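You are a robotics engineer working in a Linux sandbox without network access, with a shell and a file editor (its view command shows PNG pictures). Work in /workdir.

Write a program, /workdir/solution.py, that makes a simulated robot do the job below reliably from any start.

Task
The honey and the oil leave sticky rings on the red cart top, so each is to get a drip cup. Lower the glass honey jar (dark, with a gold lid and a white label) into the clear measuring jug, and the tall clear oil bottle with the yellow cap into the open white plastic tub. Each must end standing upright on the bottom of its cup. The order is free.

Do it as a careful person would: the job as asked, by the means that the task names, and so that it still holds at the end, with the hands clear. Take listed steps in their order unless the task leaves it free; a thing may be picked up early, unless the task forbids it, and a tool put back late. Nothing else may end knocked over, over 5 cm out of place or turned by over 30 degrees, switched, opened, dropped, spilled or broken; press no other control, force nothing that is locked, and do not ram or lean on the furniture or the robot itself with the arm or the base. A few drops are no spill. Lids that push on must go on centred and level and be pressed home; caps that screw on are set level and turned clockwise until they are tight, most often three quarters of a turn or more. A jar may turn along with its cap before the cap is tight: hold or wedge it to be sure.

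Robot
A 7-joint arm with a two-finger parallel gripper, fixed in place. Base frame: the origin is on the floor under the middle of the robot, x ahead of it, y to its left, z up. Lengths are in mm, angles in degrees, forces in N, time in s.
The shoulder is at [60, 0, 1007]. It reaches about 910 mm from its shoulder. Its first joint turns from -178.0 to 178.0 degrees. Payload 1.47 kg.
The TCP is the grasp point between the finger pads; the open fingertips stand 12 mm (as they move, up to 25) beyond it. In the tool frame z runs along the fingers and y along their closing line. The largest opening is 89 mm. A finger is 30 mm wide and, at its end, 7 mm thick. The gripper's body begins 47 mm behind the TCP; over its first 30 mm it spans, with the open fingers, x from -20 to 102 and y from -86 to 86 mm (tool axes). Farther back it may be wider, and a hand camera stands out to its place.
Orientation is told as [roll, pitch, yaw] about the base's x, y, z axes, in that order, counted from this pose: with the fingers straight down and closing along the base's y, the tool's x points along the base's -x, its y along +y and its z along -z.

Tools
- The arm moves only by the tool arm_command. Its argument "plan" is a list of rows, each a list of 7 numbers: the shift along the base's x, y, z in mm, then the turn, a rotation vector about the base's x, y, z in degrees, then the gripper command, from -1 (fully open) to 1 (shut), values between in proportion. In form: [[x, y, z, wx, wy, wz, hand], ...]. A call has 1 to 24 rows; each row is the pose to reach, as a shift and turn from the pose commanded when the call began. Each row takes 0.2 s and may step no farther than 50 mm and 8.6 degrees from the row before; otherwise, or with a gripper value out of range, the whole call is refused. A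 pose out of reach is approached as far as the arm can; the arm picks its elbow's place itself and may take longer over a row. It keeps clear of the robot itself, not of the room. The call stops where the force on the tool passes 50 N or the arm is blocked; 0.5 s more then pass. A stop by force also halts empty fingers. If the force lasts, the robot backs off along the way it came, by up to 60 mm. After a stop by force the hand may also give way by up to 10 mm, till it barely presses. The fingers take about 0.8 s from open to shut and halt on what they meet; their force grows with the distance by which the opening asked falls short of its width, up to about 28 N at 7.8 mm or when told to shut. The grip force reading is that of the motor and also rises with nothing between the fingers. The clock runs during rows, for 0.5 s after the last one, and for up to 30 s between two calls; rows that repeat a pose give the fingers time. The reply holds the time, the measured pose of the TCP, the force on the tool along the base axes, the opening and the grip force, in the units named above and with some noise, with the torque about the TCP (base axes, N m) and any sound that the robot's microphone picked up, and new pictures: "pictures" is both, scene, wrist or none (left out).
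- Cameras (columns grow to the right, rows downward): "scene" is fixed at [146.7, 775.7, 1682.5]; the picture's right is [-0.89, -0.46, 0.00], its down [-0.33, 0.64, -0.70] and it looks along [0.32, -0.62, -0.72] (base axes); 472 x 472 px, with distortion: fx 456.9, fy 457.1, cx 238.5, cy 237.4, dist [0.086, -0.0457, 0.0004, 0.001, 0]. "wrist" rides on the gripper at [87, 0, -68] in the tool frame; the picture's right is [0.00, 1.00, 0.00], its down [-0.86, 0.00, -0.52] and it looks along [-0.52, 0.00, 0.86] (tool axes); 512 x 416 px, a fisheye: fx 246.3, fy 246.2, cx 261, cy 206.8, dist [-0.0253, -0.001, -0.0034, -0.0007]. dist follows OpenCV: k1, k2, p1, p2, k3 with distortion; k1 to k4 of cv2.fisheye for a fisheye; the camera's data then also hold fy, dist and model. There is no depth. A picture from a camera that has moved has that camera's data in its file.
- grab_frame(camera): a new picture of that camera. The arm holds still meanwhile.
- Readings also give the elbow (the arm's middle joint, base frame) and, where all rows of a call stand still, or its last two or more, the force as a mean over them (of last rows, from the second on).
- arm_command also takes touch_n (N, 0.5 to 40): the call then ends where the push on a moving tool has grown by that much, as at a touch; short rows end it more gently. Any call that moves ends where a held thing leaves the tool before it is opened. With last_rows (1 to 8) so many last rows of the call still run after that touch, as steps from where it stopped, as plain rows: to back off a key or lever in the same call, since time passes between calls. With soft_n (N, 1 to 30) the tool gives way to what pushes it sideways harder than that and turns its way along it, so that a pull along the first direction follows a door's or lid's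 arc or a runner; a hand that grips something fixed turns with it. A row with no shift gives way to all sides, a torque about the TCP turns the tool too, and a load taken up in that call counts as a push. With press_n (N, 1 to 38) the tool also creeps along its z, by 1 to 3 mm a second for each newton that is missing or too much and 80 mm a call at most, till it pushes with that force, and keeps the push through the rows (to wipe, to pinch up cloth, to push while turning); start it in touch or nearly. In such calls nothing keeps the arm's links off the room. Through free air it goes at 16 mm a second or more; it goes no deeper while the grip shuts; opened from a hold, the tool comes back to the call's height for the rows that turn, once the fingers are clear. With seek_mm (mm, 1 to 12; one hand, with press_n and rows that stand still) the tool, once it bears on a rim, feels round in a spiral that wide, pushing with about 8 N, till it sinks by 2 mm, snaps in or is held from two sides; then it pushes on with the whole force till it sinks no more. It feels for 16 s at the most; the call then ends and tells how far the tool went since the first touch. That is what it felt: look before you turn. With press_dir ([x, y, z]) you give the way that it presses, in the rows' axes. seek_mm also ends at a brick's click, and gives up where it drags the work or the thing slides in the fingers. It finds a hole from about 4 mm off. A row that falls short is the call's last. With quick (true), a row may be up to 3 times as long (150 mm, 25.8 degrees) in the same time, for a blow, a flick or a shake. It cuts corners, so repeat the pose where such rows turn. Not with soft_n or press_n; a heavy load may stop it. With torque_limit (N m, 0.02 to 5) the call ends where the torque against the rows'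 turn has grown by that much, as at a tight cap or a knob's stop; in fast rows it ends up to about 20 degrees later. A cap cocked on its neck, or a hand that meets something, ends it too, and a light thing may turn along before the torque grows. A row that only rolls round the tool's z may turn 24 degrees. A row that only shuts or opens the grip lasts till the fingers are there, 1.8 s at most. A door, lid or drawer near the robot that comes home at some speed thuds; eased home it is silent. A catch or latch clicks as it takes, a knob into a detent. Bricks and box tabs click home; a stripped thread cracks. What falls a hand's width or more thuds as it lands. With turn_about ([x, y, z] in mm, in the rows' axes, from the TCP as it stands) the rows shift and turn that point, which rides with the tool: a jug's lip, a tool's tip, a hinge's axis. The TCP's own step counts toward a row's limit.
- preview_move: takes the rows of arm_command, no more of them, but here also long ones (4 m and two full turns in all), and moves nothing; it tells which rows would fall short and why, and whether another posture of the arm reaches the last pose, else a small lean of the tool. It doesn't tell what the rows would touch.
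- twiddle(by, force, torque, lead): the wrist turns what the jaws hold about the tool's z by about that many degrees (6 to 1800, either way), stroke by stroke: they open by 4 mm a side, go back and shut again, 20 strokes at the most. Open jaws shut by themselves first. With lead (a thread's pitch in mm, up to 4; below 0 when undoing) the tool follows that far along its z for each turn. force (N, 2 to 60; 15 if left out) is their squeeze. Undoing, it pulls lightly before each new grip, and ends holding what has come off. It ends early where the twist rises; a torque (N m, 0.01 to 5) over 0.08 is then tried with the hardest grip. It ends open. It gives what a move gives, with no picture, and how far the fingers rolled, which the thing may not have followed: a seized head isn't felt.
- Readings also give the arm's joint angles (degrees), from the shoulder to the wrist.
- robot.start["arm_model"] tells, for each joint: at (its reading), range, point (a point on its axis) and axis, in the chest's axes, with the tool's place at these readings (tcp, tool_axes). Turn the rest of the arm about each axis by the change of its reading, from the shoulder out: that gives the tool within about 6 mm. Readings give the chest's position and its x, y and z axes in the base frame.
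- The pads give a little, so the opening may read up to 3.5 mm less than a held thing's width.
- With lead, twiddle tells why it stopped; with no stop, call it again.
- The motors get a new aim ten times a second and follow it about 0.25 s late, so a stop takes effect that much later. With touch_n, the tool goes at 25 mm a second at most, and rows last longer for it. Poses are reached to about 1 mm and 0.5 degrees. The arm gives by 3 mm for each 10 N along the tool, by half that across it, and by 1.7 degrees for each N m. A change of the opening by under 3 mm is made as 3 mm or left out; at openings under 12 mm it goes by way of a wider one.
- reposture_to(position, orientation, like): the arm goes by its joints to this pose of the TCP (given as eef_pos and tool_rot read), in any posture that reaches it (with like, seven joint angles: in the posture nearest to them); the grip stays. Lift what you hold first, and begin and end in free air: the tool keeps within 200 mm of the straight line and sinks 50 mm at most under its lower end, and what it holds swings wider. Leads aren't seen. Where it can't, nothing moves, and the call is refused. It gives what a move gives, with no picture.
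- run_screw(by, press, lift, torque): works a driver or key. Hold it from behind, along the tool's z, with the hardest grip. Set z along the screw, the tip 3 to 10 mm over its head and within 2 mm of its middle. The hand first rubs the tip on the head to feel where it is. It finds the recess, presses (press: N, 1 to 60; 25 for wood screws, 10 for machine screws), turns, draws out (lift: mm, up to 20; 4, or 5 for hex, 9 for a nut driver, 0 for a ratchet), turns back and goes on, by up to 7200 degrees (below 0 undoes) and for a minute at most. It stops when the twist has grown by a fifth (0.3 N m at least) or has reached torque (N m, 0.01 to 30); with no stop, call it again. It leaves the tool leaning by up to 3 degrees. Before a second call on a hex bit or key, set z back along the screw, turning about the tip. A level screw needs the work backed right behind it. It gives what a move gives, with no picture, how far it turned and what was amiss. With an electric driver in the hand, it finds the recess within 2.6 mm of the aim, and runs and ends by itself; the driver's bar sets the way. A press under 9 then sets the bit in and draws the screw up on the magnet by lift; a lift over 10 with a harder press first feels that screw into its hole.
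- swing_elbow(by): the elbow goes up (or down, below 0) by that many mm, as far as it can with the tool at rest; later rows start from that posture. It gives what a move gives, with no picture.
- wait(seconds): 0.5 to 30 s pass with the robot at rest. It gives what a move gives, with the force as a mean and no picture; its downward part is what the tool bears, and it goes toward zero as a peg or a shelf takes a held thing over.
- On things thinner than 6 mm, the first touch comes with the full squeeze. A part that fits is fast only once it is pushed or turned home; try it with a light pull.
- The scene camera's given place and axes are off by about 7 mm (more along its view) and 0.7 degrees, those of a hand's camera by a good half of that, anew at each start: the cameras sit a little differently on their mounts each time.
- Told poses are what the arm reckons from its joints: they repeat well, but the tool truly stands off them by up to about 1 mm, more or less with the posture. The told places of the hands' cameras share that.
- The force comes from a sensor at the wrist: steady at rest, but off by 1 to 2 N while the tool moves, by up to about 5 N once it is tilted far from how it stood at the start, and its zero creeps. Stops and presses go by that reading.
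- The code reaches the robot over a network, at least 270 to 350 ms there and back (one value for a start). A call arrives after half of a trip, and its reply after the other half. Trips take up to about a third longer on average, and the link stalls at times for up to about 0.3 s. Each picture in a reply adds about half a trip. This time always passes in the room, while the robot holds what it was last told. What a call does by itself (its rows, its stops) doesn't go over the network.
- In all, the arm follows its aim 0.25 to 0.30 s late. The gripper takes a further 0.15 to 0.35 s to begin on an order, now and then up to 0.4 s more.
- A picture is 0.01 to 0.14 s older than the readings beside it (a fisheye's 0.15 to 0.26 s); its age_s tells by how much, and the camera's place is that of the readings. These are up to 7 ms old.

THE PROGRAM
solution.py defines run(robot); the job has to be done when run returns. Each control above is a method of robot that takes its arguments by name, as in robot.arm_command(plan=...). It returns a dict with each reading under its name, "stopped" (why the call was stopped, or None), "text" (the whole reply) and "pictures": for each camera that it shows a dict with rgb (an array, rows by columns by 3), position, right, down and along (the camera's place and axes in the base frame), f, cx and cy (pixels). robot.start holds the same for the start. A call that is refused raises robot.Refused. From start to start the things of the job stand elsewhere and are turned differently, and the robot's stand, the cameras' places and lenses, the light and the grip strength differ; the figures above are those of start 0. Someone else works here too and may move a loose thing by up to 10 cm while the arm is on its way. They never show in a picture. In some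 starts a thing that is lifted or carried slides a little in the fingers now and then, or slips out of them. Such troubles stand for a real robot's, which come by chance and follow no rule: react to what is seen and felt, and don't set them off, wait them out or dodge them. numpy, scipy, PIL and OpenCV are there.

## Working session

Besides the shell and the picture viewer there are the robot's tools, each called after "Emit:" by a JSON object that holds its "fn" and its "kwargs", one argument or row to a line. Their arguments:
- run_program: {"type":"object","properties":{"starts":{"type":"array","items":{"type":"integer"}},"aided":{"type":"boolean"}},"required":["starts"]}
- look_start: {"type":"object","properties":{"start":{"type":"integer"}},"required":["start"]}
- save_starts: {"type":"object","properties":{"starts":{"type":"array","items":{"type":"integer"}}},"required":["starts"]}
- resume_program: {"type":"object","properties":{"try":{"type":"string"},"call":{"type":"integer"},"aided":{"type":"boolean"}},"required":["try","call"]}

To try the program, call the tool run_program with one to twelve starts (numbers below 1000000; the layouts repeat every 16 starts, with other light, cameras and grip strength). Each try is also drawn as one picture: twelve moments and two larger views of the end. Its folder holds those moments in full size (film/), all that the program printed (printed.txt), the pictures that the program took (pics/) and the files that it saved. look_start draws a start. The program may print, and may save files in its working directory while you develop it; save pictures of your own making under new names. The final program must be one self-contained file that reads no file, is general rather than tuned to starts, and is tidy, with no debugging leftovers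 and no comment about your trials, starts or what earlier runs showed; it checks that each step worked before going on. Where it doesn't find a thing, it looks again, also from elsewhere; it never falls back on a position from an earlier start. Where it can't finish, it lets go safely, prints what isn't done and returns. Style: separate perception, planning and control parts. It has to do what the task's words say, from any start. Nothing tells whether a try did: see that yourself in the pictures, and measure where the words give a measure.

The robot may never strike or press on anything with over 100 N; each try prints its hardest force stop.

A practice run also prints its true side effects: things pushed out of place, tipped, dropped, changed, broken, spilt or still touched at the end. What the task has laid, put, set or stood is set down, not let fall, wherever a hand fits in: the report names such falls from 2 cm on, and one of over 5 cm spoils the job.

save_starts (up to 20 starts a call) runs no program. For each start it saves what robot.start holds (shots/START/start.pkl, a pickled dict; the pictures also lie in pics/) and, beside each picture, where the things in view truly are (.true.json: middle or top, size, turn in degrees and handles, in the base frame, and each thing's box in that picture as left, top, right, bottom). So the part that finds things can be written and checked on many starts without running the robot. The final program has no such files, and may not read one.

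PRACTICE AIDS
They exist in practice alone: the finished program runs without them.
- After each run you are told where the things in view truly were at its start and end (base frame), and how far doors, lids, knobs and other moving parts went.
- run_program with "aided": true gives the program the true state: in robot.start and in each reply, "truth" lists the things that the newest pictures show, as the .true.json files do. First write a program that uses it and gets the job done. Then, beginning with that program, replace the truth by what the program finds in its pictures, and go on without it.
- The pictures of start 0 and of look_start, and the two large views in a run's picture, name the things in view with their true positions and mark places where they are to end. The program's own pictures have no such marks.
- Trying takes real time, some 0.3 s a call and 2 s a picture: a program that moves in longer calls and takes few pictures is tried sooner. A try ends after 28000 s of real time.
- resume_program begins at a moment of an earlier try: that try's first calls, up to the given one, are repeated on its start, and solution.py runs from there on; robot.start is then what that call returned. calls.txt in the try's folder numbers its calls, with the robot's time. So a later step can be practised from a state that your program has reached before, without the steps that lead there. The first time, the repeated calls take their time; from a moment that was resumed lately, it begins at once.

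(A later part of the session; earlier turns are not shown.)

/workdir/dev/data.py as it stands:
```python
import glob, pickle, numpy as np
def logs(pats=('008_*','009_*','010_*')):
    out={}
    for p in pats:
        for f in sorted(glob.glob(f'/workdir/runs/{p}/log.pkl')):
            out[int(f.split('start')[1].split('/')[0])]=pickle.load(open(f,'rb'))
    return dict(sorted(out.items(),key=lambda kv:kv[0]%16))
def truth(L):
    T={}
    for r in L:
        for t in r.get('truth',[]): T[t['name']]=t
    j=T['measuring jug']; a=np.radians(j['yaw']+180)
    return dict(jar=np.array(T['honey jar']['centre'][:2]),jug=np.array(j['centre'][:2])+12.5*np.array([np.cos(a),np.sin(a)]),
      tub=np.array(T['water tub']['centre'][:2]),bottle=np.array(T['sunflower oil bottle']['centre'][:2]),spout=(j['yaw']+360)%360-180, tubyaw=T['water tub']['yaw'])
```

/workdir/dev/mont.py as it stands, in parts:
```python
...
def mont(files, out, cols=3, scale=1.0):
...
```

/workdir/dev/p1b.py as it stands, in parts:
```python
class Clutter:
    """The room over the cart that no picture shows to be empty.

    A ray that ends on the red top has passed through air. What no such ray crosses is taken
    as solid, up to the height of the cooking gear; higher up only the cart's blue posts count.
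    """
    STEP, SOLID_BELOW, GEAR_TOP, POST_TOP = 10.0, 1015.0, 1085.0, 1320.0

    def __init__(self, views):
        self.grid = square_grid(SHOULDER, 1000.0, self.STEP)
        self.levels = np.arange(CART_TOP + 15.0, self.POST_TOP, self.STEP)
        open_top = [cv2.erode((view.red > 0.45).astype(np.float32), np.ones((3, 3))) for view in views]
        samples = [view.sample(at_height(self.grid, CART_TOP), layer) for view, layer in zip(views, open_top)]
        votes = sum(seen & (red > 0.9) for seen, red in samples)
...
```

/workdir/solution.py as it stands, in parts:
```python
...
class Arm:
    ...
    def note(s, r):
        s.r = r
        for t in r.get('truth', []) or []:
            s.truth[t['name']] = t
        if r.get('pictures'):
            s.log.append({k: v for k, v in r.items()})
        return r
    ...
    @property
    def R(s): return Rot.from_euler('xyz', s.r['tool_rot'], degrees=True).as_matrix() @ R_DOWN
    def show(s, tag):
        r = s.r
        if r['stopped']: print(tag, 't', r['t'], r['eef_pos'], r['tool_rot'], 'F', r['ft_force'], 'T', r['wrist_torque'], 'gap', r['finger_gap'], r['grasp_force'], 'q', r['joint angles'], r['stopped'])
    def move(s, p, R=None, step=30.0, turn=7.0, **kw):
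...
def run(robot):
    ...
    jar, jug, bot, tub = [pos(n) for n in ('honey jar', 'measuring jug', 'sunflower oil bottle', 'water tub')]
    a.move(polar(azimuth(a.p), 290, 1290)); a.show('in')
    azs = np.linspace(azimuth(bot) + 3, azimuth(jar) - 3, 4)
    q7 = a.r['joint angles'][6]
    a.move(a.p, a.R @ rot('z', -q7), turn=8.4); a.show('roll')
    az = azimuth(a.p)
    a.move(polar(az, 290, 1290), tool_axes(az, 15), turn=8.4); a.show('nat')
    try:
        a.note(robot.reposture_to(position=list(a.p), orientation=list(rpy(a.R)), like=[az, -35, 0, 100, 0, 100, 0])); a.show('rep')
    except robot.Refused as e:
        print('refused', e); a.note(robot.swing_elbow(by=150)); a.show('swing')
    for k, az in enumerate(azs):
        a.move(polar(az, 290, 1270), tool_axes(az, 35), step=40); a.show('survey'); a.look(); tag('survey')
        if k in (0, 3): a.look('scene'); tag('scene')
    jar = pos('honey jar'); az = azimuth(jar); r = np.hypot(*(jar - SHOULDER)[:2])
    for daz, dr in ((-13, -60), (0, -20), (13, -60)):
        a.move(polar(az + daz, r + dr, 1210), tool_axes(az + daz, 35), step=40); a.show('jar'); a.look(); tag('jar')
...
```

View /workdir/w/a.png

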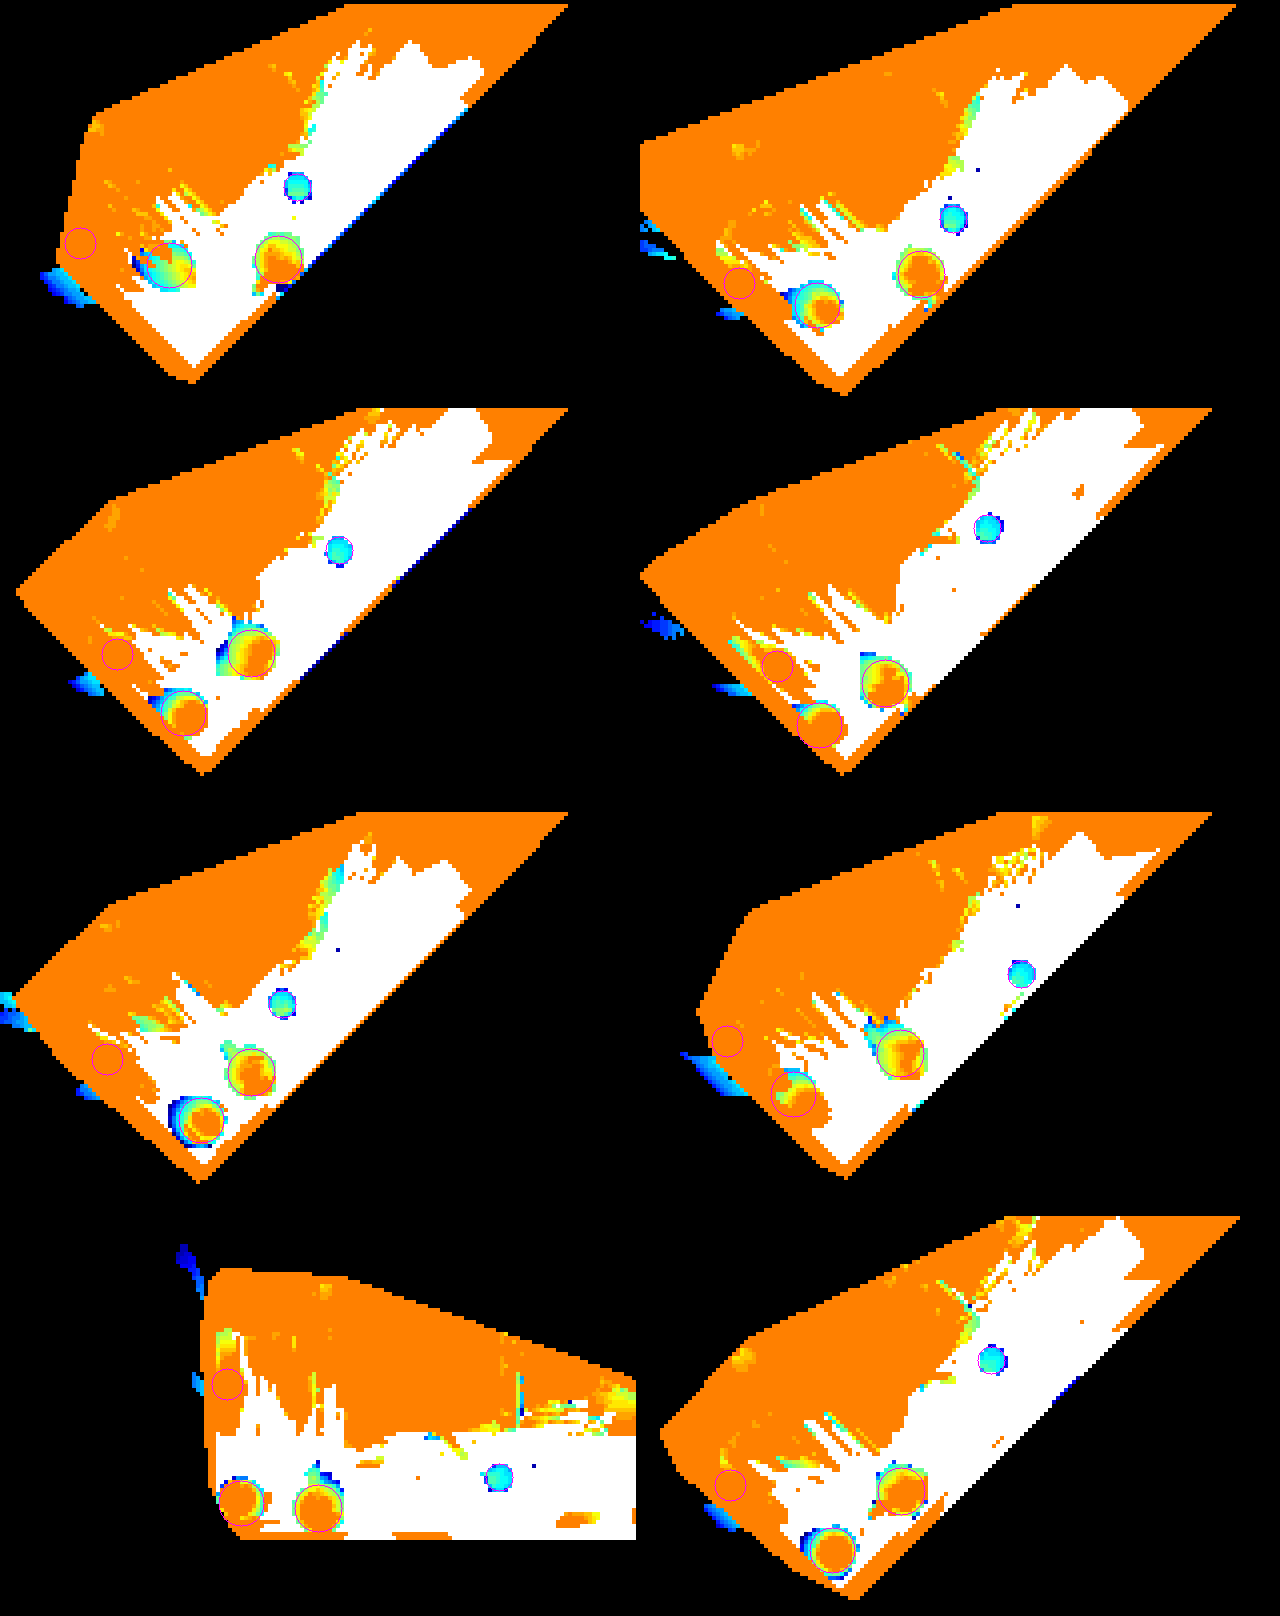

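```bash
cd /workdir/dev; cat > p0.py <<'E'
"""Stand the honey jar in the measuring jug and the oil bottle in the white tub.

Lengths are in mm, angles in degrees and forces in N; places are in the base frame.
"""
from dataclasses import dataclass

import cv2
import numpy as np
from scipy import ndimage, optimize
from scipy.spatial.transform import Rotation

# ======================================================================================
# The things, the robot and some geometry
# ======================================================================================

CART_TOP = 860.0
SHOULDER = np.array([60.0, 0.0, 1007.0])
FINGERS_DOWN = np.diag([-1.0, 1.0, -1.0])
FULL_GAP = 89.0
UP = np.array([0.0, 0.0, 1.0])


@dataclass(frozen=True)
class Kind:
    """A round thing that stands upright and is recognised by its top: a rim or a lid."""
    name: str
    height: float
    top_radius: float
    body_radius: float
    yellowness: tuple           # the range of View.yellow within its top
    edge_layer: str             # the layer of a View in which its top's outline is sharpest
    skirt: float = 0.0          # how far its top's colour reaches down the side
    weight: float = 0.0         # 0 for a cup, which is never lifted


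JAR = Kind('honey jar', 99.0, 29.4, 35.0, (0.12, 0.52), 'gold', skirt=2.0, weight=5.0)
BOTTLE = Kind('oil bottle', 269.0, 17.6, 41.0, (0.42, 1.0), 'yellow', skirt=15.0, weight=9.5)
JUG = Kind('measuring jug', 145.0, 61.2, 61.0, (-0.2, 0.2), 'light')
TUB = Kind('white tub', 100.0, 59.1, 59.0, (-0.2, 0.25), 'light')
CUP_OF = {JAR: JUG, BOTTLE: TUB}
CUP_FLOOR = 4.0
SPOUT_LENGTH, SPOUT_HALF_ANGLE, HANDLE_LENGTH = 12.0, 30.0, 43.0


class Trouble(Exception):
    """A step did not work."""


def turn(axis, angle):
    return Rotation.from_euler(axis, angle, degrees=True).as_matrix()


def wrap(angle):
    return (angle + 180.0) % 360.0 - 180.0


def unit(angle):
    """Level unit vectors that point along these angles."""
    angle = np.radians(angle)
    return np.stack([np.cos(angle), np.sin(angle), np.zeros_like(angle)], -1)


def at_height(place, z):
    xy = np.asarray(place, float)[..., :2]
    return np.concatenate([xy, np.broadcast_to(z, xy.shape[:-1])[..., None]], -1)


def apart(a, b):
    """The level distance between places."""
    return np.linalg.norm(np.asarray(a)[..., :2] - np.asarray(b)[..., :2], axis=-1)


def azimuth(place):
    place = np.asarray(place)
    return np.degrees(np.arctan2(place[..., 1] - SHOULDER[1], place[..., 0] - SHOULDER[0]))


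def polar(angle, distance, z):
    """The place at this azimuth and distance from the shoulder's axis."""
    return at_height(SHOULDER + distance * unit(angle), z)


def square_grid(centre, half, step):
    ticks = np.arange(-half, half + step / 2, step)
    return np.stack(np.meshgrid(centre[0] + ticks, centre[1] + ticks, indexing='ij'), -1)


def level_rings(centre, z, inner, outer):
    """Points on level rings, by direction and radius."""
    return at_height(centre, z) + unit(np.arange(0.0, 360.0, 10.0))[:, None] * np.linspace(inner, outer, 6)[:, None]


@dataclass(frozen=True, eq=False)
class Pose:
    """The TCP's place and the tool's axes, as columns."""
    at: np.ndarray
    axes: np.ndarray

    @staticmethod
    def of(at, swivel=0.0, lean=0.0):
        """Fingers down and leaning toward the camera's side, which faces outward at no swivel."""
        axes = turn('z', azimuth(at) + swivel) @ turn('y', -lean) @ turn('z', 180.0) @ FINGERS_DOWN
        return Pose(np.asarray(at, float), axes)

    @property
    def heading(self):
        return np.degrees(np.arctan2(self.axes[1, 0], self.axes[0, 0]))

    @property
    def swivel(self):
        return wrap(self.heading - azimuth(self.at))

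    @property
    def lean(self):
        return np.degrees(np.arcsin(self.axes[2, 0]))

    def shifted(self, by):
        return Pose(self.at + by, self.axes)

    def backed(self, distance):
        return self.shifted(-distance * self.axes[:, 2])

    def raised_to(self, z):
        return Pose(at_height(self.at, z), self.axes)

    def to_base(self, points):
        return self.at + np.asarray(points) @ self.axes.T

    def to_tool(self, points):
        return (np.asarray(points) - self.at) @ self.axes

    def turn_to(self, other):
        return Rotation.from_matrix(other.axes @ self.axes.T).as_rotvec(degrees=True)

E
cat > p1.py <<'E'

# ======================================================================================
# Perception
# ======================================================================================

class View:
    """One picture, its colour layers and the camera that took it."""

    def __init__(self, picture, mount_error=None):
        self.lens = {key: picture[key] for key in ('f', 'fy', 'cx', 'cy', 'dist', 'model')}
        self.told_at = np.array(picture['position'], float)
        self.told_axes = np.array([picture['right'], picture['down'], picture['along']], float).T
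        self.mount_error = np.zeros(6) if mount_error is None else mount_error
        rgb = cv2.GaussianBlur(np.asarray(picture['rgb'], np.float32), (0, 0), 0.6)
        r, g, b = cv2.split(rgb)
        level = rgb.max(2) + 15.0
        self.red = (r - np.maximum(g, b)) / level
        self.yellow = (np.minimum(r, g) - b) / level
        self.gold = 0.5 * np.log(np.maximum(2.0 * g - 1.5 * b, 0.0) + 25.0)
        self.light = np.log(g + 20.0)
        self.bare_top = cv2.erode((self.red > 0.36).astype(np.float32), np.ones((3, 3)))
        self.usable = np.ones(g.shape, np.float32)
        if self.lens['model'] == 'fisheye':
            rows, columns = np.indices(g.shape)
            self.usable[np.hypot(columns - self.lens['cx'], rows - self.lens['cy']) > 1.03 * self.lens['f']] = 0.0

    def camera(self, error=None):
        """The camera's place and axes, corrected by its mount's error: a shift and a turn."""
        error = self.mount_error if error is None else error
        twist = Rotation.from_rotvec(error[3:], degrees=True).as_matrix()
        return self.told_at + self.told_axes @ error[:3], self.told_axes @ twist

    def pixels(self, points):
        at, axes = self.camera()
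        x, y, z = np.moveaxis((np.asarray(points, float) - at) @ axes, -1, 0)
        k = self.lens['dist']
        if self.lens['model'] == 'fisheye':
            off_axis = np.hypot(x, y) + 1e-9
            angle = np.minimum(np.arctan2(off_axis, z), 1.5)
            scale = angle * np.polyval([k[3], k[2], k[1], k[0], 1.0], angle ** 2) / off_axis
        else:
            z = np.maximum(z, 1.0)
            scale = np.polyval([k[4], k[1], k[0], 1.0], np.minimum((x * x + y * y) / z ** 2, 1.0)) / z
        return np.stack([self.lens['f'] * scale * x + self.lens['cx'],
                         self.lens['fy'] * scale * y + self.lens['cy']], -1)

    def pixel_size(self, point):
        return np.linalg.norm(self.camera()[0] - point) / self.lens['f']

    def sample(self, points, *layers):
        """Whether the picture shows each of a table of points, and the layers' values there."""
        pixels = self.pixels(points).astype(np.float32)
        seen = cv2.remap(self.usable, pixels, None, cv2.INTER_LINEAR) > 0.99
        return (seen, *(cv2.remap(layer, pixels, None, cv2.INTER_LINEAR, borderMode=cv2.BORDER_REPLICATE)
                        for layer in layers))

    def hide(self, points):
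        """Ignore the part of the picture that the convex body of these points covers."""
        cv2.fillConvexPoly(self.usable, cv2.convexHull(np.round(self.pixels(points)).astype(np.int32)), 0.0)

    def hide_hand(self, pose, gap):
        finger = [(x * half, y, z) for x in np.linspace(-1.0, 1.0, 5)
                  for half, y, z in ((17, 0, 25), (17, 10, 25), (20, 0, -45), (22, 48, -45), (22, 26, -8))]
        for side in (-1, 1):
            self.hide(pose.to_base((np.array(finger) + [0, gap / 2, 0]) * [1, side, 1]))
        self.usable[int(0.87 * len(self.usable)):] = 0.0


def ring_kernel(inner, outer, step):
    """A ring's weights, which sum to 1, and the direction of each cell from its middle."""
    cells = square_grid((0.0, 0.0), np.ceil(outer / step) * step, step)
    distance = np.linalg.norm(cells, axis=-1)
    ring = ((distance >= inner) & (distance <= outer)).astype(np.float32)
    return ring / ring.sum(), np.arctan2(cells[..., 1], cells[..., 0]).astype(np.float32)


def correlate(layer, kernel):
    return cv2.filter2D(layer.astype(np.float32), -1, kernel, borderType=cv2.BORDER_CONSTANT)


def top_scores(view, kind, top, grid):
    """How much each cell looks like the middle of a yellow lid, or of a cup's rim."""
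    step = grid[1, 0, 0] - grid[0, 0, 0]
    seen, yellow, light = view.sample(at_height(grid, top), view.yellow, view.light)
    radius = kind.top_radius
    if kind.weight:
        yellow = np.clip((yellow - 0.08) / 0.15, 0.0, 1.0) * seen
        disc, _ = ring_kernel(0.0, 0.9 * radius, step)
        around, _ = ring_kernel(radius + 8.0, radius + 20.0, step)
        return correlate(yellow, disc) - correlate(yellow, around)
    dx, dy = np.gradient(light)
    slope = np.hypot(dx, dy) + 1e-6
    weight = ndimage.binary_erosion(seen) / (slope * (slope + 0.06))
    ring, direction = ring_kernel(radius - 5.0, radius + 2.0, step)
    score = (correlate(weight * (dx * dx - dy * dy), ring * np.cos(2 * direction))
             + correlate(weight * 2 * dx * dy, ring * np.sin(2 * direction)))
    return 1.5 * score / np.maximum(correlate(seen, ring), 0.6)


@dataclass(eq=False)
class Sighting:
    """The ray from a camera to the middle of a thing's top, in the camera's axes."""
    view: View
    ray: np.ndarray
    top: float
    quality: float
    doubt: float

    def line(self, error=None):
        at, axes = self.view.camera(error)
        return at, axes @ self.ray / np.linalg.norm(self.ray)

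    def place(self, error=None):
        at, along = self.line(error)
        return (at + along * (self.top - at[2]) / along[2])[:2]


def edge_slopes(view, kind, top, centre, angles, radii):
    """How much the top's colour falls off outward per pixel, by angle and radius.

    On the camera's side the outline is the lower edge of the top's skirt.
    """
    outward = unit(angles)
    toward_camera = outward[:, :2] @ (view.camera()[0][:2] - centre) > kind.top_radius
    levels = top - np.where(toward_camera, kind.skirt, 0.0)
    points = at_height(centre, 0.0) + radii[:, None] * outward[:, None] + levels[:, None, None] * UP
    seen, values = view.sample(points, getattr(view, kind.edge_layer))
    cells_per_pixel = view.pixel_size(at_height(centre, top)) / (radii[1] - radii[0])
    slopes = -ndimage.gaussian_filter1d(values, 0.6 * cells_per_pixel, axis=1, order=1, mode='nearest')
    return slopes * cells_per_pixel * seen, seen[:, len(radii) // 2]


def colour_fits(view, kind, top, centre):
    seen, red, yellow = view.sample(level_rings(centre, top, 0.0, 0.85 * kind.top_radius), view.red, view.yellow)
    return (seen.any() and kind.yellowness[0] < np.median(yellow[seen]) < kind.yellowness[1]
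            and red[seen].mean() < 0.38)


def fit_top(view, kind, top, guess):
    """Fit the outline of a thing's top near a guess; None if the view shows no such outline."""
    angles = np.arange(0.0, 360.0, 4.0)
    design = np.column_stack([unit(angles)[:, :2], np.ones(len(angles))])
    centre = np.array(guess[:2], float)
    pixel = view.pixel_size(at_height(centre, top))
    tolerance = 0.4 + 0.4 * pixel
    for span in np.array([4.0, 2.5, 2.5]) + 2.0 * pixel:
        offsets = np.linspace(-span, span, 61)
        slopes, seen = edge_slopes(view, kind, top, centre, angles, kind.top_radius + offsets)
        edge = offsets[slopes.argmax(1)]
        found = seen & (slopes.max(1) > 0.02) & (np.abs(edge) < 0.9 * span)
        if found.mean() < 0.35:
            return None
        fit = np.zeros(3)
        for scale in (4.0, 2.0, 1.5, 1.0, 1.0):
            weights = found / (1.0 + ((edge - design @ fit) / (scale * tolerance)) ** 2)
            fit = np.linalg.lstsq(design * weights[:, None], edge * weights, rcond=None)[0]
        centre += fit[:2]
    on_circle = np.mean(found & (np.abs(edge - design @ fit) < 1.5 * tolerance))
    quality = on_circle / max(seen.mean(), 0.7)
    if quality < 0.48 or abs(fit[2]) > 3.0 or not colour_fits(view, kind, top, centre):
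        return None
    at, axes = view.camera()
    ray = at_height(centre, top) - at
    slant = np.linalg.norm(ray) / abs(ray[2])
    return Sighting(view, ray @ axes, top, quality, (0.3 + 0.25 * pixel * slant ** 2) / on_circle ** 1.5)


def sight(view, kind, top, around, reach):
    """Everything within reach of a place that looks, in this view, like the top of this kind."""
    grid = square_grid(around, reach + kind.top_radius + 20.0, 3.0)
    score = top_scores(view, kind, top, grid) * (apart(grid, around) <= reach)
    peaks = (score > 0.3) & (score == ndimage.maximum_filter(score, 9))
    sightings = []
    for guess in grid[peaks][np.argsort(-score[peaks])[:12]]:
        sighting = fit_top(view, kind, top, guess)
        if sighting and all(apart(sighting.place(), other.place()) > 10.0 for other in sightings):
            sightings.append(sighting)
    return sightings


def stands_on_cart(sighting, kind):
    foot = level_rings(sighting.place(), CART_TOP, kind.body_radius, kind.body_radius + 60.0)
    seen, red = sighting.view.sample(foot, sighting.view.red)
    return np.sum(seen & (red > 0.3)) > 0.15 * seen.sum()


class Track:
    """The sightings of one thing at one place."""

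    def __init__(self, sightings):
        self.sightings = list(sightings)

    def place(self, error=None):
        return np.average([s.place(error) for s in self.sightings], axis=0,
                          weights=[s.doubt ** -2 for s in self.sightings])

    def misfits(self, error):
        place = self.place(error)
        return np.concatenate([(s.place(error) - place) / s.doubt for s in self.sightings])

    def crossing(self):
        """The point nearest to all rays, which owes nothing to the height that the top should have."""
        lines = [(at, (np.eye(3) - np.outer(along, along)) / s.doubt ** 2)
                 for s in self.sightings for at, along in [s.line()]]
        return np.linalg.lstsq(sum(across for _, across in lines), sum(across @ at for at, across in lines),
                               rcond=None)[0]


def best_track(views, kind, top, around, reach, on_cart=True):
    """The place at which the views best agree to see this kind; None if no two do."""
    sightings = [s for view in views for s in sight(view, kind, top, around, reach)
                 if not on_cart or stands_on_cart(s, kind)]
    best, best_support = None, 0.09
    for seed in sightings:
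        track = Track(s for s in sightings if apart(s.place(), seed.place()) < 6.0 + min(s.doubt + seed.doubt, 10.0))
        outline = level_rings(track.place(), top, 0.0, kind.top_radius)
        witnesses = sum(view.sample(outline)[0].mean() > 0.9 for view in views)
        support = (sum(s.quality ** 2 * np.exp(-0.1 * s.doubt) for s in track.sightings)
                   / (max(witnesses, len(track.sightings)) + 2.0))
        if len(track.sightings) >= 2 and support > best_support:
            best, best_support = track, support
    return best


def spout_direction(track):
    """The direction in which the jug's rim bulges out to its spout."""
    angles = np.arange(0.0, 360.0, 2.0)
    offsets = np.arange(-4.0, 20.0, 0.5)
    beside = np.arange(-SPOUT_HALF_ANGLE, SPOUT_HALF_ANGLE + 1.0, 2.0)
    bulge = np.searchsorted(offsets, SPOUT_LENGTH * np.cos(np.radians(90.0 * beside / SPOUT_HALF_ANGLE)) ** 2 - 0.25)
    rows = (np.arange(len(angles))[:, None] + (beside / 2).astype(int)) % len(angles)
    score = np.zeros(len(angles))
    for s in track.sightings:
        slopes, _ = edge_slopes(s.view, JUG, s.top, s.place(), angles, JUG.top_radius + offsets)
        edges = ndimage.maximum_filter1d(np.clip(slopes, 0.0, 0.15), 3, axis=1)
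        score += (edges[rows, bulge] - edges[rows, bulge[0]]).mean(1) / s.doubt
    return angles[score.argmax()]


def cart_azimuths(views):
    """The range of azimuths in which these views show the red top within the arm's reach."""
    grid = square_grid(SHOULDER, 800.0, 10.0)
    red = np.any([seen & (bare > 0.9) for view in views
                  for seen, bare in [view.sample(at_height(grid, CART_TOP), view.bare_top)]], axis=0)
    red = ndimage.binary_opening(red, iterations=2) & (apart(grid, SHOULDER) < 760.0)
    return np.percentile(azimuth(grid[red]), [2.0, 99.0]) if red.sum() > 100 else None


class Clutter:
    """The room over the cart that no picture shows to be empty.

    A ray that ends on the red top has passed through air. What no such ray crosses counts as
    solid up to the height of the cooking gear, and so does all that lies under its low parts.
    """
    STEP, LOW, GEAR_TOP = 10.0, 1015.0, 1085.0

    def __init__(self, views):
        self.grid = square_grid(SHOULDER, 1000.0, self.STEP)
        self.levels = np.arange(CART_TOP + 15.0, 1200.0, self.STEP)
        votes = sum(self.red_behind(view, CART_TOP)[1] for view in views)
        sure = ndimage.binary_opening(votes >= 2, iterations=2)
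        self.bare = ndimage.binary_closing((votes >= 1) & ndimage.binary_dilation(sure, iterations=5))
        cart = np.zeros(self.bare.shape, np.uint8)
        if self.bare.any():
            cv2.fillConvexPoly(cart, cv2.convexHull(cv2.findNonZero(self.bare.astype(np.uint8))), 1)
        self.inland = cv2.erode(cart, np.ones((5, 5)))
        covered = ~ndimage.binary_dilation(self.bare, iterations=3)
        self.solid = np.zeros((*cart.shape, len(self.levels)), bool)
        for k, z in enumerate(self.levels[self.levels <= self.GEAR_TOP]):
            blocked, empty = np.any([self.red_behind(view, z, self.inland) for view in views], axis=0)
            self.solid[..., k] = (cart > 0) & ~empty & (blocked | covered)
        low = self.levels <= self.LOW
        self.solid[..., low] = np.logical_or.accumulate(self.solid[..., low][..., ::-1], axis=-1)[..., ::-1]

    def red_behind(self, view, z, cart=None):
        """The cells at this height whose rays should end on the cart, and those that end on red."""
        seen, bare = view.sample(at_height(self.grid, z), view.bare_top)
        red = seen & (bare > 0.9)
        if cart is not None:
            at, _ = view.camera()
            ends = at[:2] + (self.grid - at[:2]) * (at[2] - CART_TOP) / max(at[2] - z, 1.0)
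            cells = ((ends - self.grid[0, 0]) / self.STEP)[..., ::-1].astype(np.float32)
            seen &= cv2.remap(cart, cells, None, cv2.INTER_NEAREST) > 0
        return seen, red


class Scene:
    """Where the things stand. All sightings together also calibrate the hand camera's mount."""
    MOUNT_DOUBT = np.array([3.0, 3.0, 4.0, 0.35, 0.35, 0.35])

    def __init__(self):
        self.mount_error = np.zeros(6)
        self.views, self.tracks, self.current = [], [], {}

    def place(self, kind):
        return self.current[kind].place()

    def add_view(self, picture, pose, gap, held_points=None):
        view = View(picture, self.mount_error)
        view.hide_hand(pose, gap)
        if held_points is not None:
            view.hide(held_points)
        self.views.append(view)
        return view

    def calibrate(self):
        def misfits(error):
            return np.concatenate([error / self.MOUNT_DOUBT] + [track.misfits(error) for track in self.tracks])
        self.mount_error[:] = optimize.least_squares(misfits, self.mount_error, loss='soft_l1', max_nfev=12).x

    def adopt(self, kind, track):
        self.current[kind] = track
        self.tracks.append(track)
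        self.calibrate()

    def find(self, kind, views, around=SHOULDER, reach=880.0):
        """Look for a thing on the cart afresh."""
        track = best_track(views, kind, CART_TOP + kind.height, around, reach)
        if track:
            self.adopt(kind, track)
        return track is not None

    def confirm(self, kind, view):
        """Whether the view shows the thing about where it was; if so, its place is refined."""
        track = self.current[kind]
        top, place = track.sightings[0].top, track.place()
        sightings = [s for s in (fit_top(view, kind, top, place), *sight(view, kind, top, place, 12.0)) if s]
        if not sightings:
            return False
        sighting = min(sightings, key=lambda s: s.doubt)
        track.sightings.append(sighting)
        self.calibrate()
        if apart(sighting.place(), track.place()) > 2.0 + 2.0 * sighting.doubt:
            self.adopt(kind, Track([track.sightings.pop()]))
        return True

E
cat > p2.py <<'E'

# ======================================================================================
# Planning
# ======================================================================================

FREE_HEIGHT = 1200.0        # with the TCP this high, the empty hand passes over everything
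CARRY_LIFT = 160.0          # a thing lifted this far passes over the jug's rim
FETCH_LIFT = 18.0
LID_GRIP_HEIGHT = 968.5     # the fingertips just cover the lid, so that they reach deep into the jug
BODY_GRIP_HEIGHT = 922.0
CAP_MIDDLE, CAP_SETBACK = 1122.0, 13.0
SPOUT_SHIFT = 4.0           # toward the spout the rim leaves the knuckles more room

# Spheres (x, y, z, radius) in the tool frame; a finger's y counts from its pad.
FINGER_SPHERES = np.array([[0, 4, 6, 15], [0, 10, -20, 18], [0, 22, -55, 22]], float)
BODY_SPHERES = np.array([[0, 20, -78, 38], [0, -20, -78, 38], [0, 15, -115, 42], [0, -15, -115, 42],
                         [-30, 0, -92, 30], [93, 0, -72, 31], [60, 0, -100, 22],
                         [0, 0, -160, 52], [0, 0, -205, 47], [0, 0, -250, 47]], float)


@dataclass(frozen=True, eq=False)
class Grasp:
    """How a thing that stands at a place is taken."""
    kind: Kind
    place: np.ndarray
    pose: Pose
    width: float
    opening: float
    standoff: float         # the approach along the fingers begins this far back
    lift: float

    @property
    def entry(self):
        return self.pose.backed(self.standoff)

    @property
    def lifted(self):
        return self.pose.shifted(self.lift * UP)

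    def moved_to(self, place):
        pose = self.pose.shifted(at_height(place - self.place, 0.0))
        return Grasp(self.kind, place, pose, self.width, self.opening, self.standoff, self.lift)

    def pose_over(self, place, lift, swivel=None):
        """The pose that holds the thing upright, with its foot this high over a place."""
        axes = Pose.of(at_height(place, 0.0), self.pose.swivel if swivel is None else swivel, self.pose.lean).axes
        return Pose(at_height(place, CART_TOP + lift) - axes @ self.pose.to_tool(at_height(self.place, CART_TOP)), axes)

    def held_points(self, pose):
        """The outline of the held thing when the tool has this pose."""
        kind = self.kind
        shoulder = kind.height - 2.0 * (kind.body_radius - kind.top_radius) - 10.0
        rings = [level_rings(self.place, CART_TOP + z, radius, radius)[::3, 0] for z, radius in
                 ((0.0, kind.body_radius), (shoulder / 2, kind.body_radius), (shoulder, kind.body_radius),
                  (kind.height, kind.top_radius))]
        return pose.to_base(self.pose.to_tool(np.concatenate(rings)))


def wrist_centre(pose):
    flange = pose.at - 247.0 * pose.axes[:, 2]
    inward = SHOULDER - flange
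    inward -= pose.axes[:, 2] * (inward @ pose.axes[:, 2])
    return flange + 76.0 * inward / (np.linalg.norm(inward) + 1e-9)


def reachable(*poses):
    return all(200.0 < np.linalg.norm(wrist_centre(pose) - SHOULDER) < 636.0 for pose in poses)


def between(a, b, share, curved=False):
    """A pose on the way from a to b: straight, or curved round the shoulder's axis."""
    def mix(first, last):
        return first + share * (last - first)
    at = mix(a.at, b.at)
    if curved:
        at = polar(mix(azimuth(a.at), azimuth(b.at)), mix(apart(a.at, SHOULDER), apart(b.at, SHOULDER)), at[2])
    swing = wrap(azimuth(b.at) - azimuth(a.at)) + b.swivel - a.swivel
    return Pose.of(at, a.heading + share * swing - azimuth(at), mix(a.lean, b.lean))


def way(*poses):
    """Poses at short intervals along straight moves through these poses."""
    steps = [poses[0]]
    for a, b in zip(poses, poses[1:]):
        count = int(max(np.linalg.norm(b.at - a.at) / 22.0, abs(b.swivel - a.swivel) / 12.0)) + 1
        steps += [between(a, b, (k + 1) / count) for k in range(count)]
    return steps


class Room:
    """The free room round the jar: the clutter, with the other things put in by their shapes."""

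    def __init__(self, clutter, places, spout):
        self.clutter = clutter
        grid, solid = clutter.grid, clutter.solid.copy()
        shapes = [(place, kind.body_radius, kind.height + CUP_FLOOR) for kind, place in places.items() if kind != JAR]
        shapes += [(places[JUG] + length * unit(spout)[:2], radius, JUG.height) for length, radius in
                   ((JUG.body_radius - 8.0, 20.0), (-JUG.body_radius - HANDLE_LENGTH / 2, HANDLE_LENGTH / 2))]
        for place, radius, _ in [(places[JAR], JAR.body_radius, 0.0), *shapes]:
            solid[apart(grid, place) < radius + 15.0] = False
        for place, radius, height in shapes:
            solid[apart(grid, place) < radius] |= clutter.levels < CART_TOP + height - 5.0
        self.distance = (ndimage.distance_transform_edt(~solid) - 0.5) * clutter.STEP

    def distances(self, points):
        origin = at_height(self.clutter.grid[0, 0], self.clutter.levels[0])
        return ndimage.map_coordinates(self.distance, (points - origin).T / self.clutter.STEP, order=1, mode='nearest')

    def clearance(self, poses, gap, grasp=None):
        """The least room that the hand, and the thing of a grasp, have at these poses."""
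        fingers = FINGER_SPHERES + [0.0, gap / 2, 0.0, 0.0]
        spheres = np.concatenate([fingers, fingers * [1, -1, 1, 1], BODY_SPHERES])
        centres = np.array([[*pose.to_base(spheres[:, :3]), wrist_centre(pose)] for pose in poses])
        radii = np.tile([*spheres[:, 3], 60.0], len(poses))
        centres = centres.reshape(-1, 3)
        room = (np.minimum(self.distances(centres), centres[:, 2] - CART_TOP) - radii).min()
        if grasp:
            room = min(room, self.distances(np.concatenate([grasp.held_points(pose) for pose in poses])).min())
        return room

    def grasp_clearance(self, grasp):
        above = grasp.entry.raised_to(max(grasp.entry.at[2], LID_GRIP_HEIGHT + CARRY_LIFT))
        if not reachable(above, grasp.pose, grasp.lifted):
            return -np.inf
        return self.clearance(way(above, grasp.entry, grasp.pose, grasp.lifted), grasp.opening)

    def free_spots(self):
        """Places on the bare top, well away from its edges, where the arm can lift the jar upright."""
        grid = self.clutter.grid
        roomy = ndimage.distance_transform_edt(self.clutter.bare) * self.clutter.STEP >= JAR.body_radius + 25.0
        spots = roomy & (apart(grid, SHOULDER) > 300.0) & (apart(grid, SHOULDER) < 580.0)
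        return grid[::2, ::2][spots[::2, ::2]]


def jug_target(jug, spout):
    """Where the jar goes in the jug, and the swivel at which the fingers close along the spout."""
    return jug + SPOUT_SHIFT * unit(spout)[:2], (spout - azimuth(jug)) % 180.0 - 90.0


def plan_lid_grasp(room, jar, jug, spout):
    """The best upright grasp of the lid that leads to the jug, and the room that it has."""
    target, last_swivel = jug_target(jug, spout)
    best, best_room, best_merit = None, -np.inf, -np.inf
    for swivel in np.arange(-120.0, 121.0, 15.0):
        pose = Pose.of(at_height(jar, LID_GRIP_HEIGHT), swivel)
        grasp = Grasp(JAR, jar, pose, 59.0, 76.0, CARRY_LIFT, CARRY_LIFT)
        free = room.grasp_clearance(grasp)
        if free > 0.0:
            carry = way(grasp.pose, grasp.lifted, grasp.pose_over(target, CARRY_LIFT, last_swivel))
            free = min(free, room.clearance(carry, grasp.width), room.clearance(carry, grasp.width, grasp) + 12.0)
        merit = min(free, 35.0) - 0.03 * abs(swivel - last_swivel) - 0.02 * abs(swivel)
        if merit > best_merit:
            best, best_room, best_merit = grasp, free, merit
    return best, best_room


def plan_fetch(room, jar, jug, spout):
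    """A slanting grasp and a nearer, open spot for a jar that can't be lifted where it stands."""
    grasps = [Grasp(JAR, jar, Pose.of(at_height(jar, BODY_GRIP_HEIGHT), swivel, lean), 69.0, FULL_GAP, 130.0, FETCH_LIFT)
              for lean in (35.0, 45.0, 55.0, 62.0) for swivel in np.arange(-45.0, 46.0, 15.0)]
    grasps = sorted(((min(room.grasp_clearance(g), 35.0) - 0.05 * abs(g.pose.swivel), g) for g in grasps),
                    key=lambda pair: -pair[0])[:6]
    spots = room.free_spots()
    openness = np.minimum(room.distances(at_height(spots, CART_TOP + JUG.height)), 130.0)
    spots = spots[np.argsort(0.15 * apart(spots, jar) - openness)[:12]]
    best, best_room = None, 0.0
    for spot in spots:
        onward = plan_lid_grasp(room, spot, jug, spout)[1]
        for free, grasp in grasps:
            down = grasp.pose_over(spot, FETCH_LIFT)
            leave = Grasp(JAR, spot, grasp.pose_over(spot, 0.0), grasp.width, grasp.opening, grasp.standoff, FETCH_LIFT)
            free = min(free, onward - 5.0, room.grasp_clearance(leave),
                       room.clearance(way(grasp.lifted, down), grasp.width, grasp) + 5.0)
            if free > best_room + 1.0:
                best, best_room = (grasp, spot), free
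    return best


def plan_cap_grasp(bottle, tub):
    """A grasp of the bottle's cap that leans enough for the arm to lift it straight up."""
    for lean in (45.0, 50.0, 55.0, 60.0, 65.0, 40.0, 35.0, 30.0):
        pose = Pose.of(at_height(bottle, CAP_MIDDLE), 0.0, lean).backed(CAP_SETBACK)
        grasp = Grasp(BOTTLE, bottle, pose, 32.0, 70.0, 110.0, CARRY_LIFT)
        if reachable(grasp.pose, grasp.lifted, grasp.pose_over(tub, CARRY_LIFT), grasp.pose_over(tub, 0.0)):
            return grasp
    return None


def survey_poses(azimuths, outer):
    """A sweep over the cart, with the camera turned farther out and nearer in by turns."""
    angles = np.linspace(*azimuths, int(abs(azimuths[1] - azimuths[0]) / 14.0) + 2)
    distance, z, leans = (440.0, 1270.0, (25.0, 45.0)) if outer else (290.0, 1280.0, (46.0, 30.0))
    return [Pose.of(polar(angle, distance, z), 0.0, leans[k % 2]) for k, angle in enumerate(angles)]


def overhead_poses(kind, place, spread=110.0):
    """Poses from which the empty hand's camera looks down on a place, from its left to its right."""
    z = max(FREE_HEIGHT, CART_TOP + kind.height + 120.0)
    poses = []
    for side, back in ((1.0, 60.0), (0.0, 20.0), (-1.0, 60.0)):
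        distance = max(apart(place, SHOULDER) - back - (80.0 if kind == BOTTLE else 0.0), 280.0)
        angle = azimuth(place) + side * np.degrees(spread / distance)
        while not reachable(Pose.of(polar(angle, distance, z), 0.0, 35.0)):
            distance -= 10.0
        poses.append(Pose.of(polar(angle, distance, z), 0.0, 35.0))
    return poses

E
cat > p3.py <<'E'

# ======================================================================================
# Control
# ======================================================================================

class Arm:
    """Moves and readings. A move that does not end as asked raises Trouble."""
    ROW_TIME, MOST_ROWS = 0.2, 24

    def __init__(self, robot):
        self.robot, self.reading, self.grip = robot, robot.start, -1.0

    @property
    def pose(self):
        axes = Rotation.from_euler('xyz', self.reading['tool_rot'], degrees=True).as_matrix() @ FINGERS_DOWN
        return Pose(np.array(self.reading['eef_pos'], float), axes)

    @property
    def gap(self):
        return self.reading['finger_gap']

    def picture(self, camera):
        return self.robot.grab_frame(camera=camera)['pictures'][camera]

    def send(self, rows, **options):
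        try:
            self.reading = self.robot.arm_command(plan=[[*map(float, row), self.grip] for row in rows], **options)
        except self.robot.Refused as refusal:
            raise Trouble(f'a move was refused: {refusal}') from refusal
        return self.reading['stopped']

    def follow(self, poses, **options):
        """Go through these poses, a row each; tells why the arm stopped early, if it did."""
        for first in range(0, len(poses), self.MOST_ROWS):
            start = self.pose
            stop = self.send([[*(pose.at - start.at), *start.turn_to(pose)]
                              for pose in poses[first:first + self.MOST_ROWS]], **options)
            if stop:
                return stop
        return None

    def check_arrival(self, goal, stop):
        if stop:
            raise Trouble(f'the arm stopped: {stop}')
        if np.linalg.norm(self.pose.at - goal.at) > 5.0 or np.linalg.norm(self.pose.turn_to(goal)) > 3.0:
            raise Trouble('the arm fell short of its goal')

    def move(self, goal, speed=140.0, curved=False):
        """A move through free air that starts and ends gently."""
        start = self.pose
        coarse = [between(start, goal, share, curved) for share in np.linspace(0.0, 1.0, 9)]
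        length = sum(np.linalg.norm(b.at - a.at) for a, b in zip(coarse, coarse[1:]))
        swing = sum(np.linalg.norm(a.turn_to(b)) for a, b in zip(coarse, coarse[1:]))
        count = int(max(length / (speed * self.ROW_TIME), swing / 5.2)) + 2
        shares = 0.5 - 0.5 * np.cos(np.pi * np.arange(1, count + 1) / count)
        self.check_arrival(goal, self.follow([between(start, goal, share, curved) for share in shares]))

    def feel(self, goal, force, step=5.0):
        """Go straight and slowly toward a goal; tells whether a touch ended the move."""
        start = self.pose
        count = int(np.linalg.norm(goal.at - start.at) / step) + 1
        stop = self.follow([between(start, goal, (k + 1) / count) for k in range(count)], touch_n=force)
        if stop and 'as much as was asked' in stop:
            return True
        self.check_arrival(goal, stop)
        return False

    def creep(self, goal):
        """Go straight and slowly to a goal where nothing should be in the way."""
        if self.feel(goal, 5.0):
            raise Trouble('the hand met something on its way')

    def set_fingers(self, gap):
        self.grip = 1.0 - 2.0 * gap / FULL_GAP
        self.send([[0.0] * 6] * 3)

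    def lift_force(self):
        self.reading = self.robot.wait(seconds=0.5)
        return self.reading['ft_force'][2]

    def unfold(self):
        """From any start, come to a posture with the elbow up and the camera facing outward."""
        start = self.pose
        angle = azimuth(start.at)
        home = Pose.of(polar(angle, 290.0, 1290.0), 0.0, 15.0)
        roll = -self.reading['joint angles'][6]
        self.follow([Pose(start.at + share * (home.at - start.at), start.axes) for share in np.linspace(0.1, 1.0, 10)])
        self.follow([Pose(home.at, start.axes @ turn('z', share * roll))
                     for share in np.linspace(0.0, 1.0, int(abs(roll) / 8.0) + 2)[1:]])
        self.move(home)
        orientation = Rotation.from_matrix(home.axes @ FINGERS_DOWN).as_euler('xyz', degrees=True)
        try:
            self.reading = self.robot.reposture_to(position=home.at.tolist(), orientation=orientation.tolist(),
                                                   like=[float(angle), -35.0, 0.0, 100.0, 0.0, 100.0, 0.0])
        except self.robot.Refused:
            self.reading = self.robot.swing_elbow(by=150.0)


class Job:
    """Looks, plans, moves and checks, and starts a thing's transfer afresh when a step fails."""
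    ATTEMPTS = 7

    def __init__(self, robot):
        self.arm, self.scene = Arm(robot), Scene()
        self.start_views = [View(picture) for picture in robot.start['pictures'].values()]
        self.held = None        # the grasp of the thing in the hand
        self.way_out = []       # poses that lead from a tight place back to free air

    # ---- looking ----

    def look(self):
        pose = self.arm.pose
        return self.scene.add_view(self.arm.picture('wrist'), pose, self.arm.gap,
                                   self.held.held_points(pose) if self.held else None)

    def look_from(self, poses):
        """Take pictures from a line of poses, beginning at its nearer end."""
        if apart(poses[-1].at, self.arm.pose.at) < apart(poses[0].at, self.arm.pose.at):
            poses = poses[::-1]
        views = []
        for pose in poses:
            self.arm.move(pose, curved=True)
            views.append(self.look())
        return views

    def survey(self, kinds):
        """Search the whole cart for these things, and again from elsewhere for those not found."""
        azimuths = cart_azimuths(self.start_views + self.scene.views)
        sweeps = [(azimuths, False), (azimuths, True)] if azimuths is not None else []
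        views = []
        for azimuths, outer in [*sweeps, ((-130.0, 130.0), False)]:
            views += self.look_from(survey_poses(azimuths, outer))
            kinds = [kind for kind in kinds if not self.scene.find(kind, views)]
            if not kinds:
                break

    def locate(self, kind):
        """Look at a thing from above; if it is no longer there, search near by and then everywhere."""
        for attempt in range(2):
            if kind not in self.scene.current or attempt:
                self.scene.current.pop(kind, None)
                self.survey([kind])
            if kind in self.scene.current:
                place = self.scene.place(kind)
                views = self.look_from(overhead_poses(kind, place))
                confirmed = [self.scene.confirm(kind, view) for view in views]
                if sum(confirmed) >= 2 and confirmed[-1]:
                    return
                views = views[1:] + self.look_from(overhead_poses(kind, place, 50.0)[::2])
                if self.scene.find(kind, views, place, 170.0):
                    return
        raise Trouble(f'the {kind.name} was not found')

    def still_there(self, kind):
        if not self.scene.confirm(kind, self.look()):
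            raise Trouble(f'the {kind.name} is no longer where it was')
        return self.scene.place(kind)

    def stands_in_cup(self, kind):
        """Whether the pictures show the thing upright on the bottom of its cup."""
        cup = CUP_OF[kind]
        place, top = self.scene.place(cup), CART_TOP + CUP_FLOOR + kind.height
        views = self.look_from(overhead_poses(kind, place, 130.0))
        thing = best_track(views, kind, top, place, 140.0, on_cart=False)
        if thing is None:
            return False
        self.scene.current[kind] = thing
        middle = thing.crossing()
        rims = [s for view in views for s in sight(view, cup, CART_TOP + cup.height, middle, 20.0)]
        return bool(rims) and apart(Track(rims).place(), middle) < 16.0 and abs(middle[2] - top) < 7.0

    # ---- handling ----

    def check_hold(self):
        grasp = self.held
        if abs(self.arm.gap - grasp.width) > 4.5:
            raise Trouble(f'the {grasp.kind.name} is not in the fingers')

    def carry(self, goal, speed=90.0):
        self.arm.move(goal, speed)
        self.check_hold()

    def pick(self, grasp):
        """Close in on a thing, looking again at each stage, and lift it."""
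        arm, kind = self.arm, grasp.kind
        arm.move(grasp.entry.raised_to(max(grasp.entry.at[2], LID_GRIP_HEIGHT + CARRY_LIFT)))
        self.way_out = [arm.pose]
        arm.set_fingers(grasp.opening)
        if arm.pose.at[2] > grasp.entry.at[2] + 5.0:
            arm.creep(grasp.entry)
            self.way_out.insert(0, arm.pose)
        for distance in (60.0, 0.0):
            grasp = grasp.moved_to(self.still_there(kind))
            arm.creep(grasp.pose.backed(distance))
        if apart(self.still_there(kind), grasp.place) > 5.0:
            raise Trouble(f'the {kind.name} is not between the fingers')
        empty = arm.lift_force()
        arm.set_fingers(0.0)
        self.held = grasp
        self.check_hold()
        self.carry(grasp.pose.shifted(FETCH_LIFT * UP), 30.0)
        if empty - arm.lift_force() < 0.5 * kind.weight:
            raise Trouble(f'the hand does not bear the weight of the {kind.name}')
        if grasp.lift > FETCH_LIFT:
            self.carry(grasp.lifted, 50.0)

    def set_down(self, pose, opening):
        """Lower the held thing until it stands, about at this pose, and let go of it."""
        arm, grasp = self.arm, self.held
        near = pose.shifted(18.0 * UP)
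        if arm.pose.at[2] > near.at[2] + 3.0 and arm.feel(near, 3.0):
            raise Trouble(f'the {grasp.kind.name} met something on its way down')
        if not arm.feel(pose.shifted(-8.0 * UP), 0.6 * grasp.kind.weight, step=1.2):
            raise Trouble(f'the {grasp.kind.name} found nothing to stand on')
        self.check_hold()
        arm.set_fingers(opening)
        self.held = None
        self.way_out = [arm.pose.backed(grasp.standoff)]
        self.withdraw()

    def withdraw(self):
        """Take the empty hand out of a tight place and up into free air."""
        arm = self.arm
        while self.way_out:
            arm.move(self.way_out.pop(0), 60.0)
        pose = arm.pose
        if pose.at[2] < LID_GRIP_HEIGHT + CARRY_LIFT - 5.0:
            arm.move(pose.raised_to(LID_GRIP_HEIGHT + CARRY_LIFT))
        arm.set_fingers(FULL_GAP)

    def recover(self):
        """Put back what the hand still holds, and get clear."""
        arm, grasp = self.arm, self.held
        if grasp and abs(arm.gap - grasp.width) <= 4.5:
            if apart(arm.pose.at, grasp.pose.at) > 5.0:
                self.carry(arm.pose.raised_to(grasp.lifted.at[2]))
                self.carry(grasp.lifted)
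            self.set_down(grasp.pose, grasp.opening)
            return
        if grasp:
            self.held = None
            if apart(arm.pose.at, grasp.pose.at) > 5.0 or arm.pose.at[2] > grasp.entry.at[2]:
                self.way_out = []
            arm.set_fingers(min(grasp.opening, grasp.width + 5.0))
        self.withdraw()

    # ---- the two transfers ----

    def sight_cup(self, cup, pose_for):
        """With the thing in hand, look at its cup, and follow the cup if it has been moved."""
        for _ in range(3):
            place = self.scene.place(cup)
            self.carry(pose_for(place))
            views = [self.look()]
            if self.scene.confirm(cup, views[0]):
                return
            here = self.arm.pose
            for shift in ((-50.0, 0.0), (0.0, 70.0), (0.0, -70.0)):
                pose = here.shifted(shift[0] * unit(here.heading) + shift[1] * unit(here.heading + 90.0))
                pose = pose.raised_to(max(here.at[2], FREE_HEIGHT + 10.0))
                if reachable(pose):
                    self.carry(pose)
                    views.append(self.look())
            if not self.scene.find(cup, views, place, 150.0):
                break
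        raise Trouble(f'the {cup.name} is no longer where it was')

    def move_jar(self):
        scene = self.scene
        self.locate(JUG)
        self.locate(JAR)
        jar, jug, spout = scene.place(JAR), scene.place(JUG), spout_direction(scene.current[JUG])
        room = Room(Clutter(scene.views[-20:]), {kind: scene.place(kind) for kind in scene.current}, spout)
        grasp, free = plan_lid_grasp(room, jar, jug, spout)
        fetch = plan_fetch(room, jar, jug, spout) if free < 18.0 else None
        if fetch:
            grasp, spot = fetch
            self.pick(grasp)
            self.carry(self.held.pose_over(spot, FETCH_LIFT), 60.0)
            self.set_down(self.held.pose_over(spot, 0.0), grasp.opening)
            scene.find(JAR, self.look_from(overhead_poses(JAR, spot)), spot, 120.0)
            return False
        if free < 3.0:
            raise Trouble('there is no room to take the honey jar')
        self.pick(grasp)

        def over_jug(place, lift=CARRY_LIFT):
            target, swivel = jug_target(place, spout_direction(scene.current[JUG]))
            return self.held.pose_over(target, lift, swivel)

        self.sight_cup(JUG, over_jug)
        self.carry(over_jug(scene.place(JUG)))
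        self.set_down(over_jug(scene.place(JUG), CUP_FLOOR), grasp.width + 5.0)
        return True

    def move_bottle(self):
        scene = self.scene
        self.locate(TUB)
        self.locate(BOTTLE)
        grasp = plan_cap_grasp(scene.place(BOTTLE), scene.place(TUB))
        if grasp is None:
            raise Trouble('the oil bottle or the tub is out of reach')
        self.pick(grasp)
        side = np.sign(wrap(azimuth(grasp.place) - azimuth(scene.place(TUB)))) or 1.0

        def beside_tub(place):
            return self.held.pose_over(place, CARRY_LIFT).shifted(150.0 * unit(azimuth(place) + 90.0 * side))

        self.sight_cup(TUB, beside_tub)
        self.carry(self.held.pose_over(scene.place(TUB), CARRY_LIFT))
        self.set_down(self.held.pose_over(scene.place(TUB), CUP_FLOOR), grasp.opening)
        return True

    def stand_in_cup(self, kind):
        transfer = self.move_jar if kind == JAR else self.move_bottle
        for _ in range(self.ATTEMPTS):
            try:
                if transfer() and self.stands_in_cup(kind):
                    return True
            except Trouble as trouble:
                print(f'{kind.name}: {trouble}')
                self.recover()
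        return False

    def run(self):
        self.arm.unfold()
        self.survey([TUB, JUG, BOTTLE, JAR])
        for kind, cup in CUP_OF.items():
            done = self.stand_in_cup(kind)
            print(f'The {kind.name} stands in the {cup.name}.' if done else
                  f'Not done: the {kind.name} is not in the {cup.name}.')


def run(robot):
    Job(robot).run()
E
cat > dbg.py <<'E'


# ---- development harness (not part of the final program) ----
import pickle as _pickle, functools as _ft, traceback as _tb
_LOG = []; _TR = {}; _OUT = open('trace.txt', 'w')
_NAMES = {'honey jar': 'jar', 'measuring jug': 'jug', 'water tub': 'tub', 'sunflower oil bottle': 'bot'}
def _say(*a):
    print(*a, file=_OUT, flush=True)
class _Proxy:
    def __init__(s, robot):
        s._r = robot; s.start = robot.start; s.Refused = robot.Refused; s.n = 0; s._note('start', {}, robot.start)
    def _note(s, name, kw, r):
        _LOG.append((name, kw, r))
        for t in r.get('truth', []) or []:
            if t['name'] in _NAMES:
                n = _NAMES[t['name']]; v = [*t['centre'], t['yaw']]
                if n not in _TR or np.abs(np.subtract(v, _TR[n])).max() > 1.5: _say('      TRUTH', n, v, t.get('size'))
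                _TR[n] = v
        if 'eef_pos' in r:
            _say(f"   #{s.n} {name} n={len(kw.get('plan', []))} t={r['t']} p={r['eef_pos']} F={r['ft_force']} gap={r['finger_gap']} q={[round(x) for x in r['joint angles']]} {(r['stopped'] or '')[:70]}")
        else: _say(f"   #{s.n} {name} {kw}")
    def __getattr__(s, name):
        def call(**kw):
            s.n += 1
            r = getattr(s._r, name)(**kw); s._note(name, kw, r); return r
        return call
def _short(x):
    if isinstance(x, Kind): return x.name
    if isinstance(x, Grasp): return f'Grasp({np.round(x.place,1)} sw={x.pose.swivel:.0f} lean={x.pose.lean:.0f})'
    if isinstance(x, Pose): return f'Pose({np.round(x.at,1)} sw={x.swivel:.0f} lean={x.lean:.0f})'
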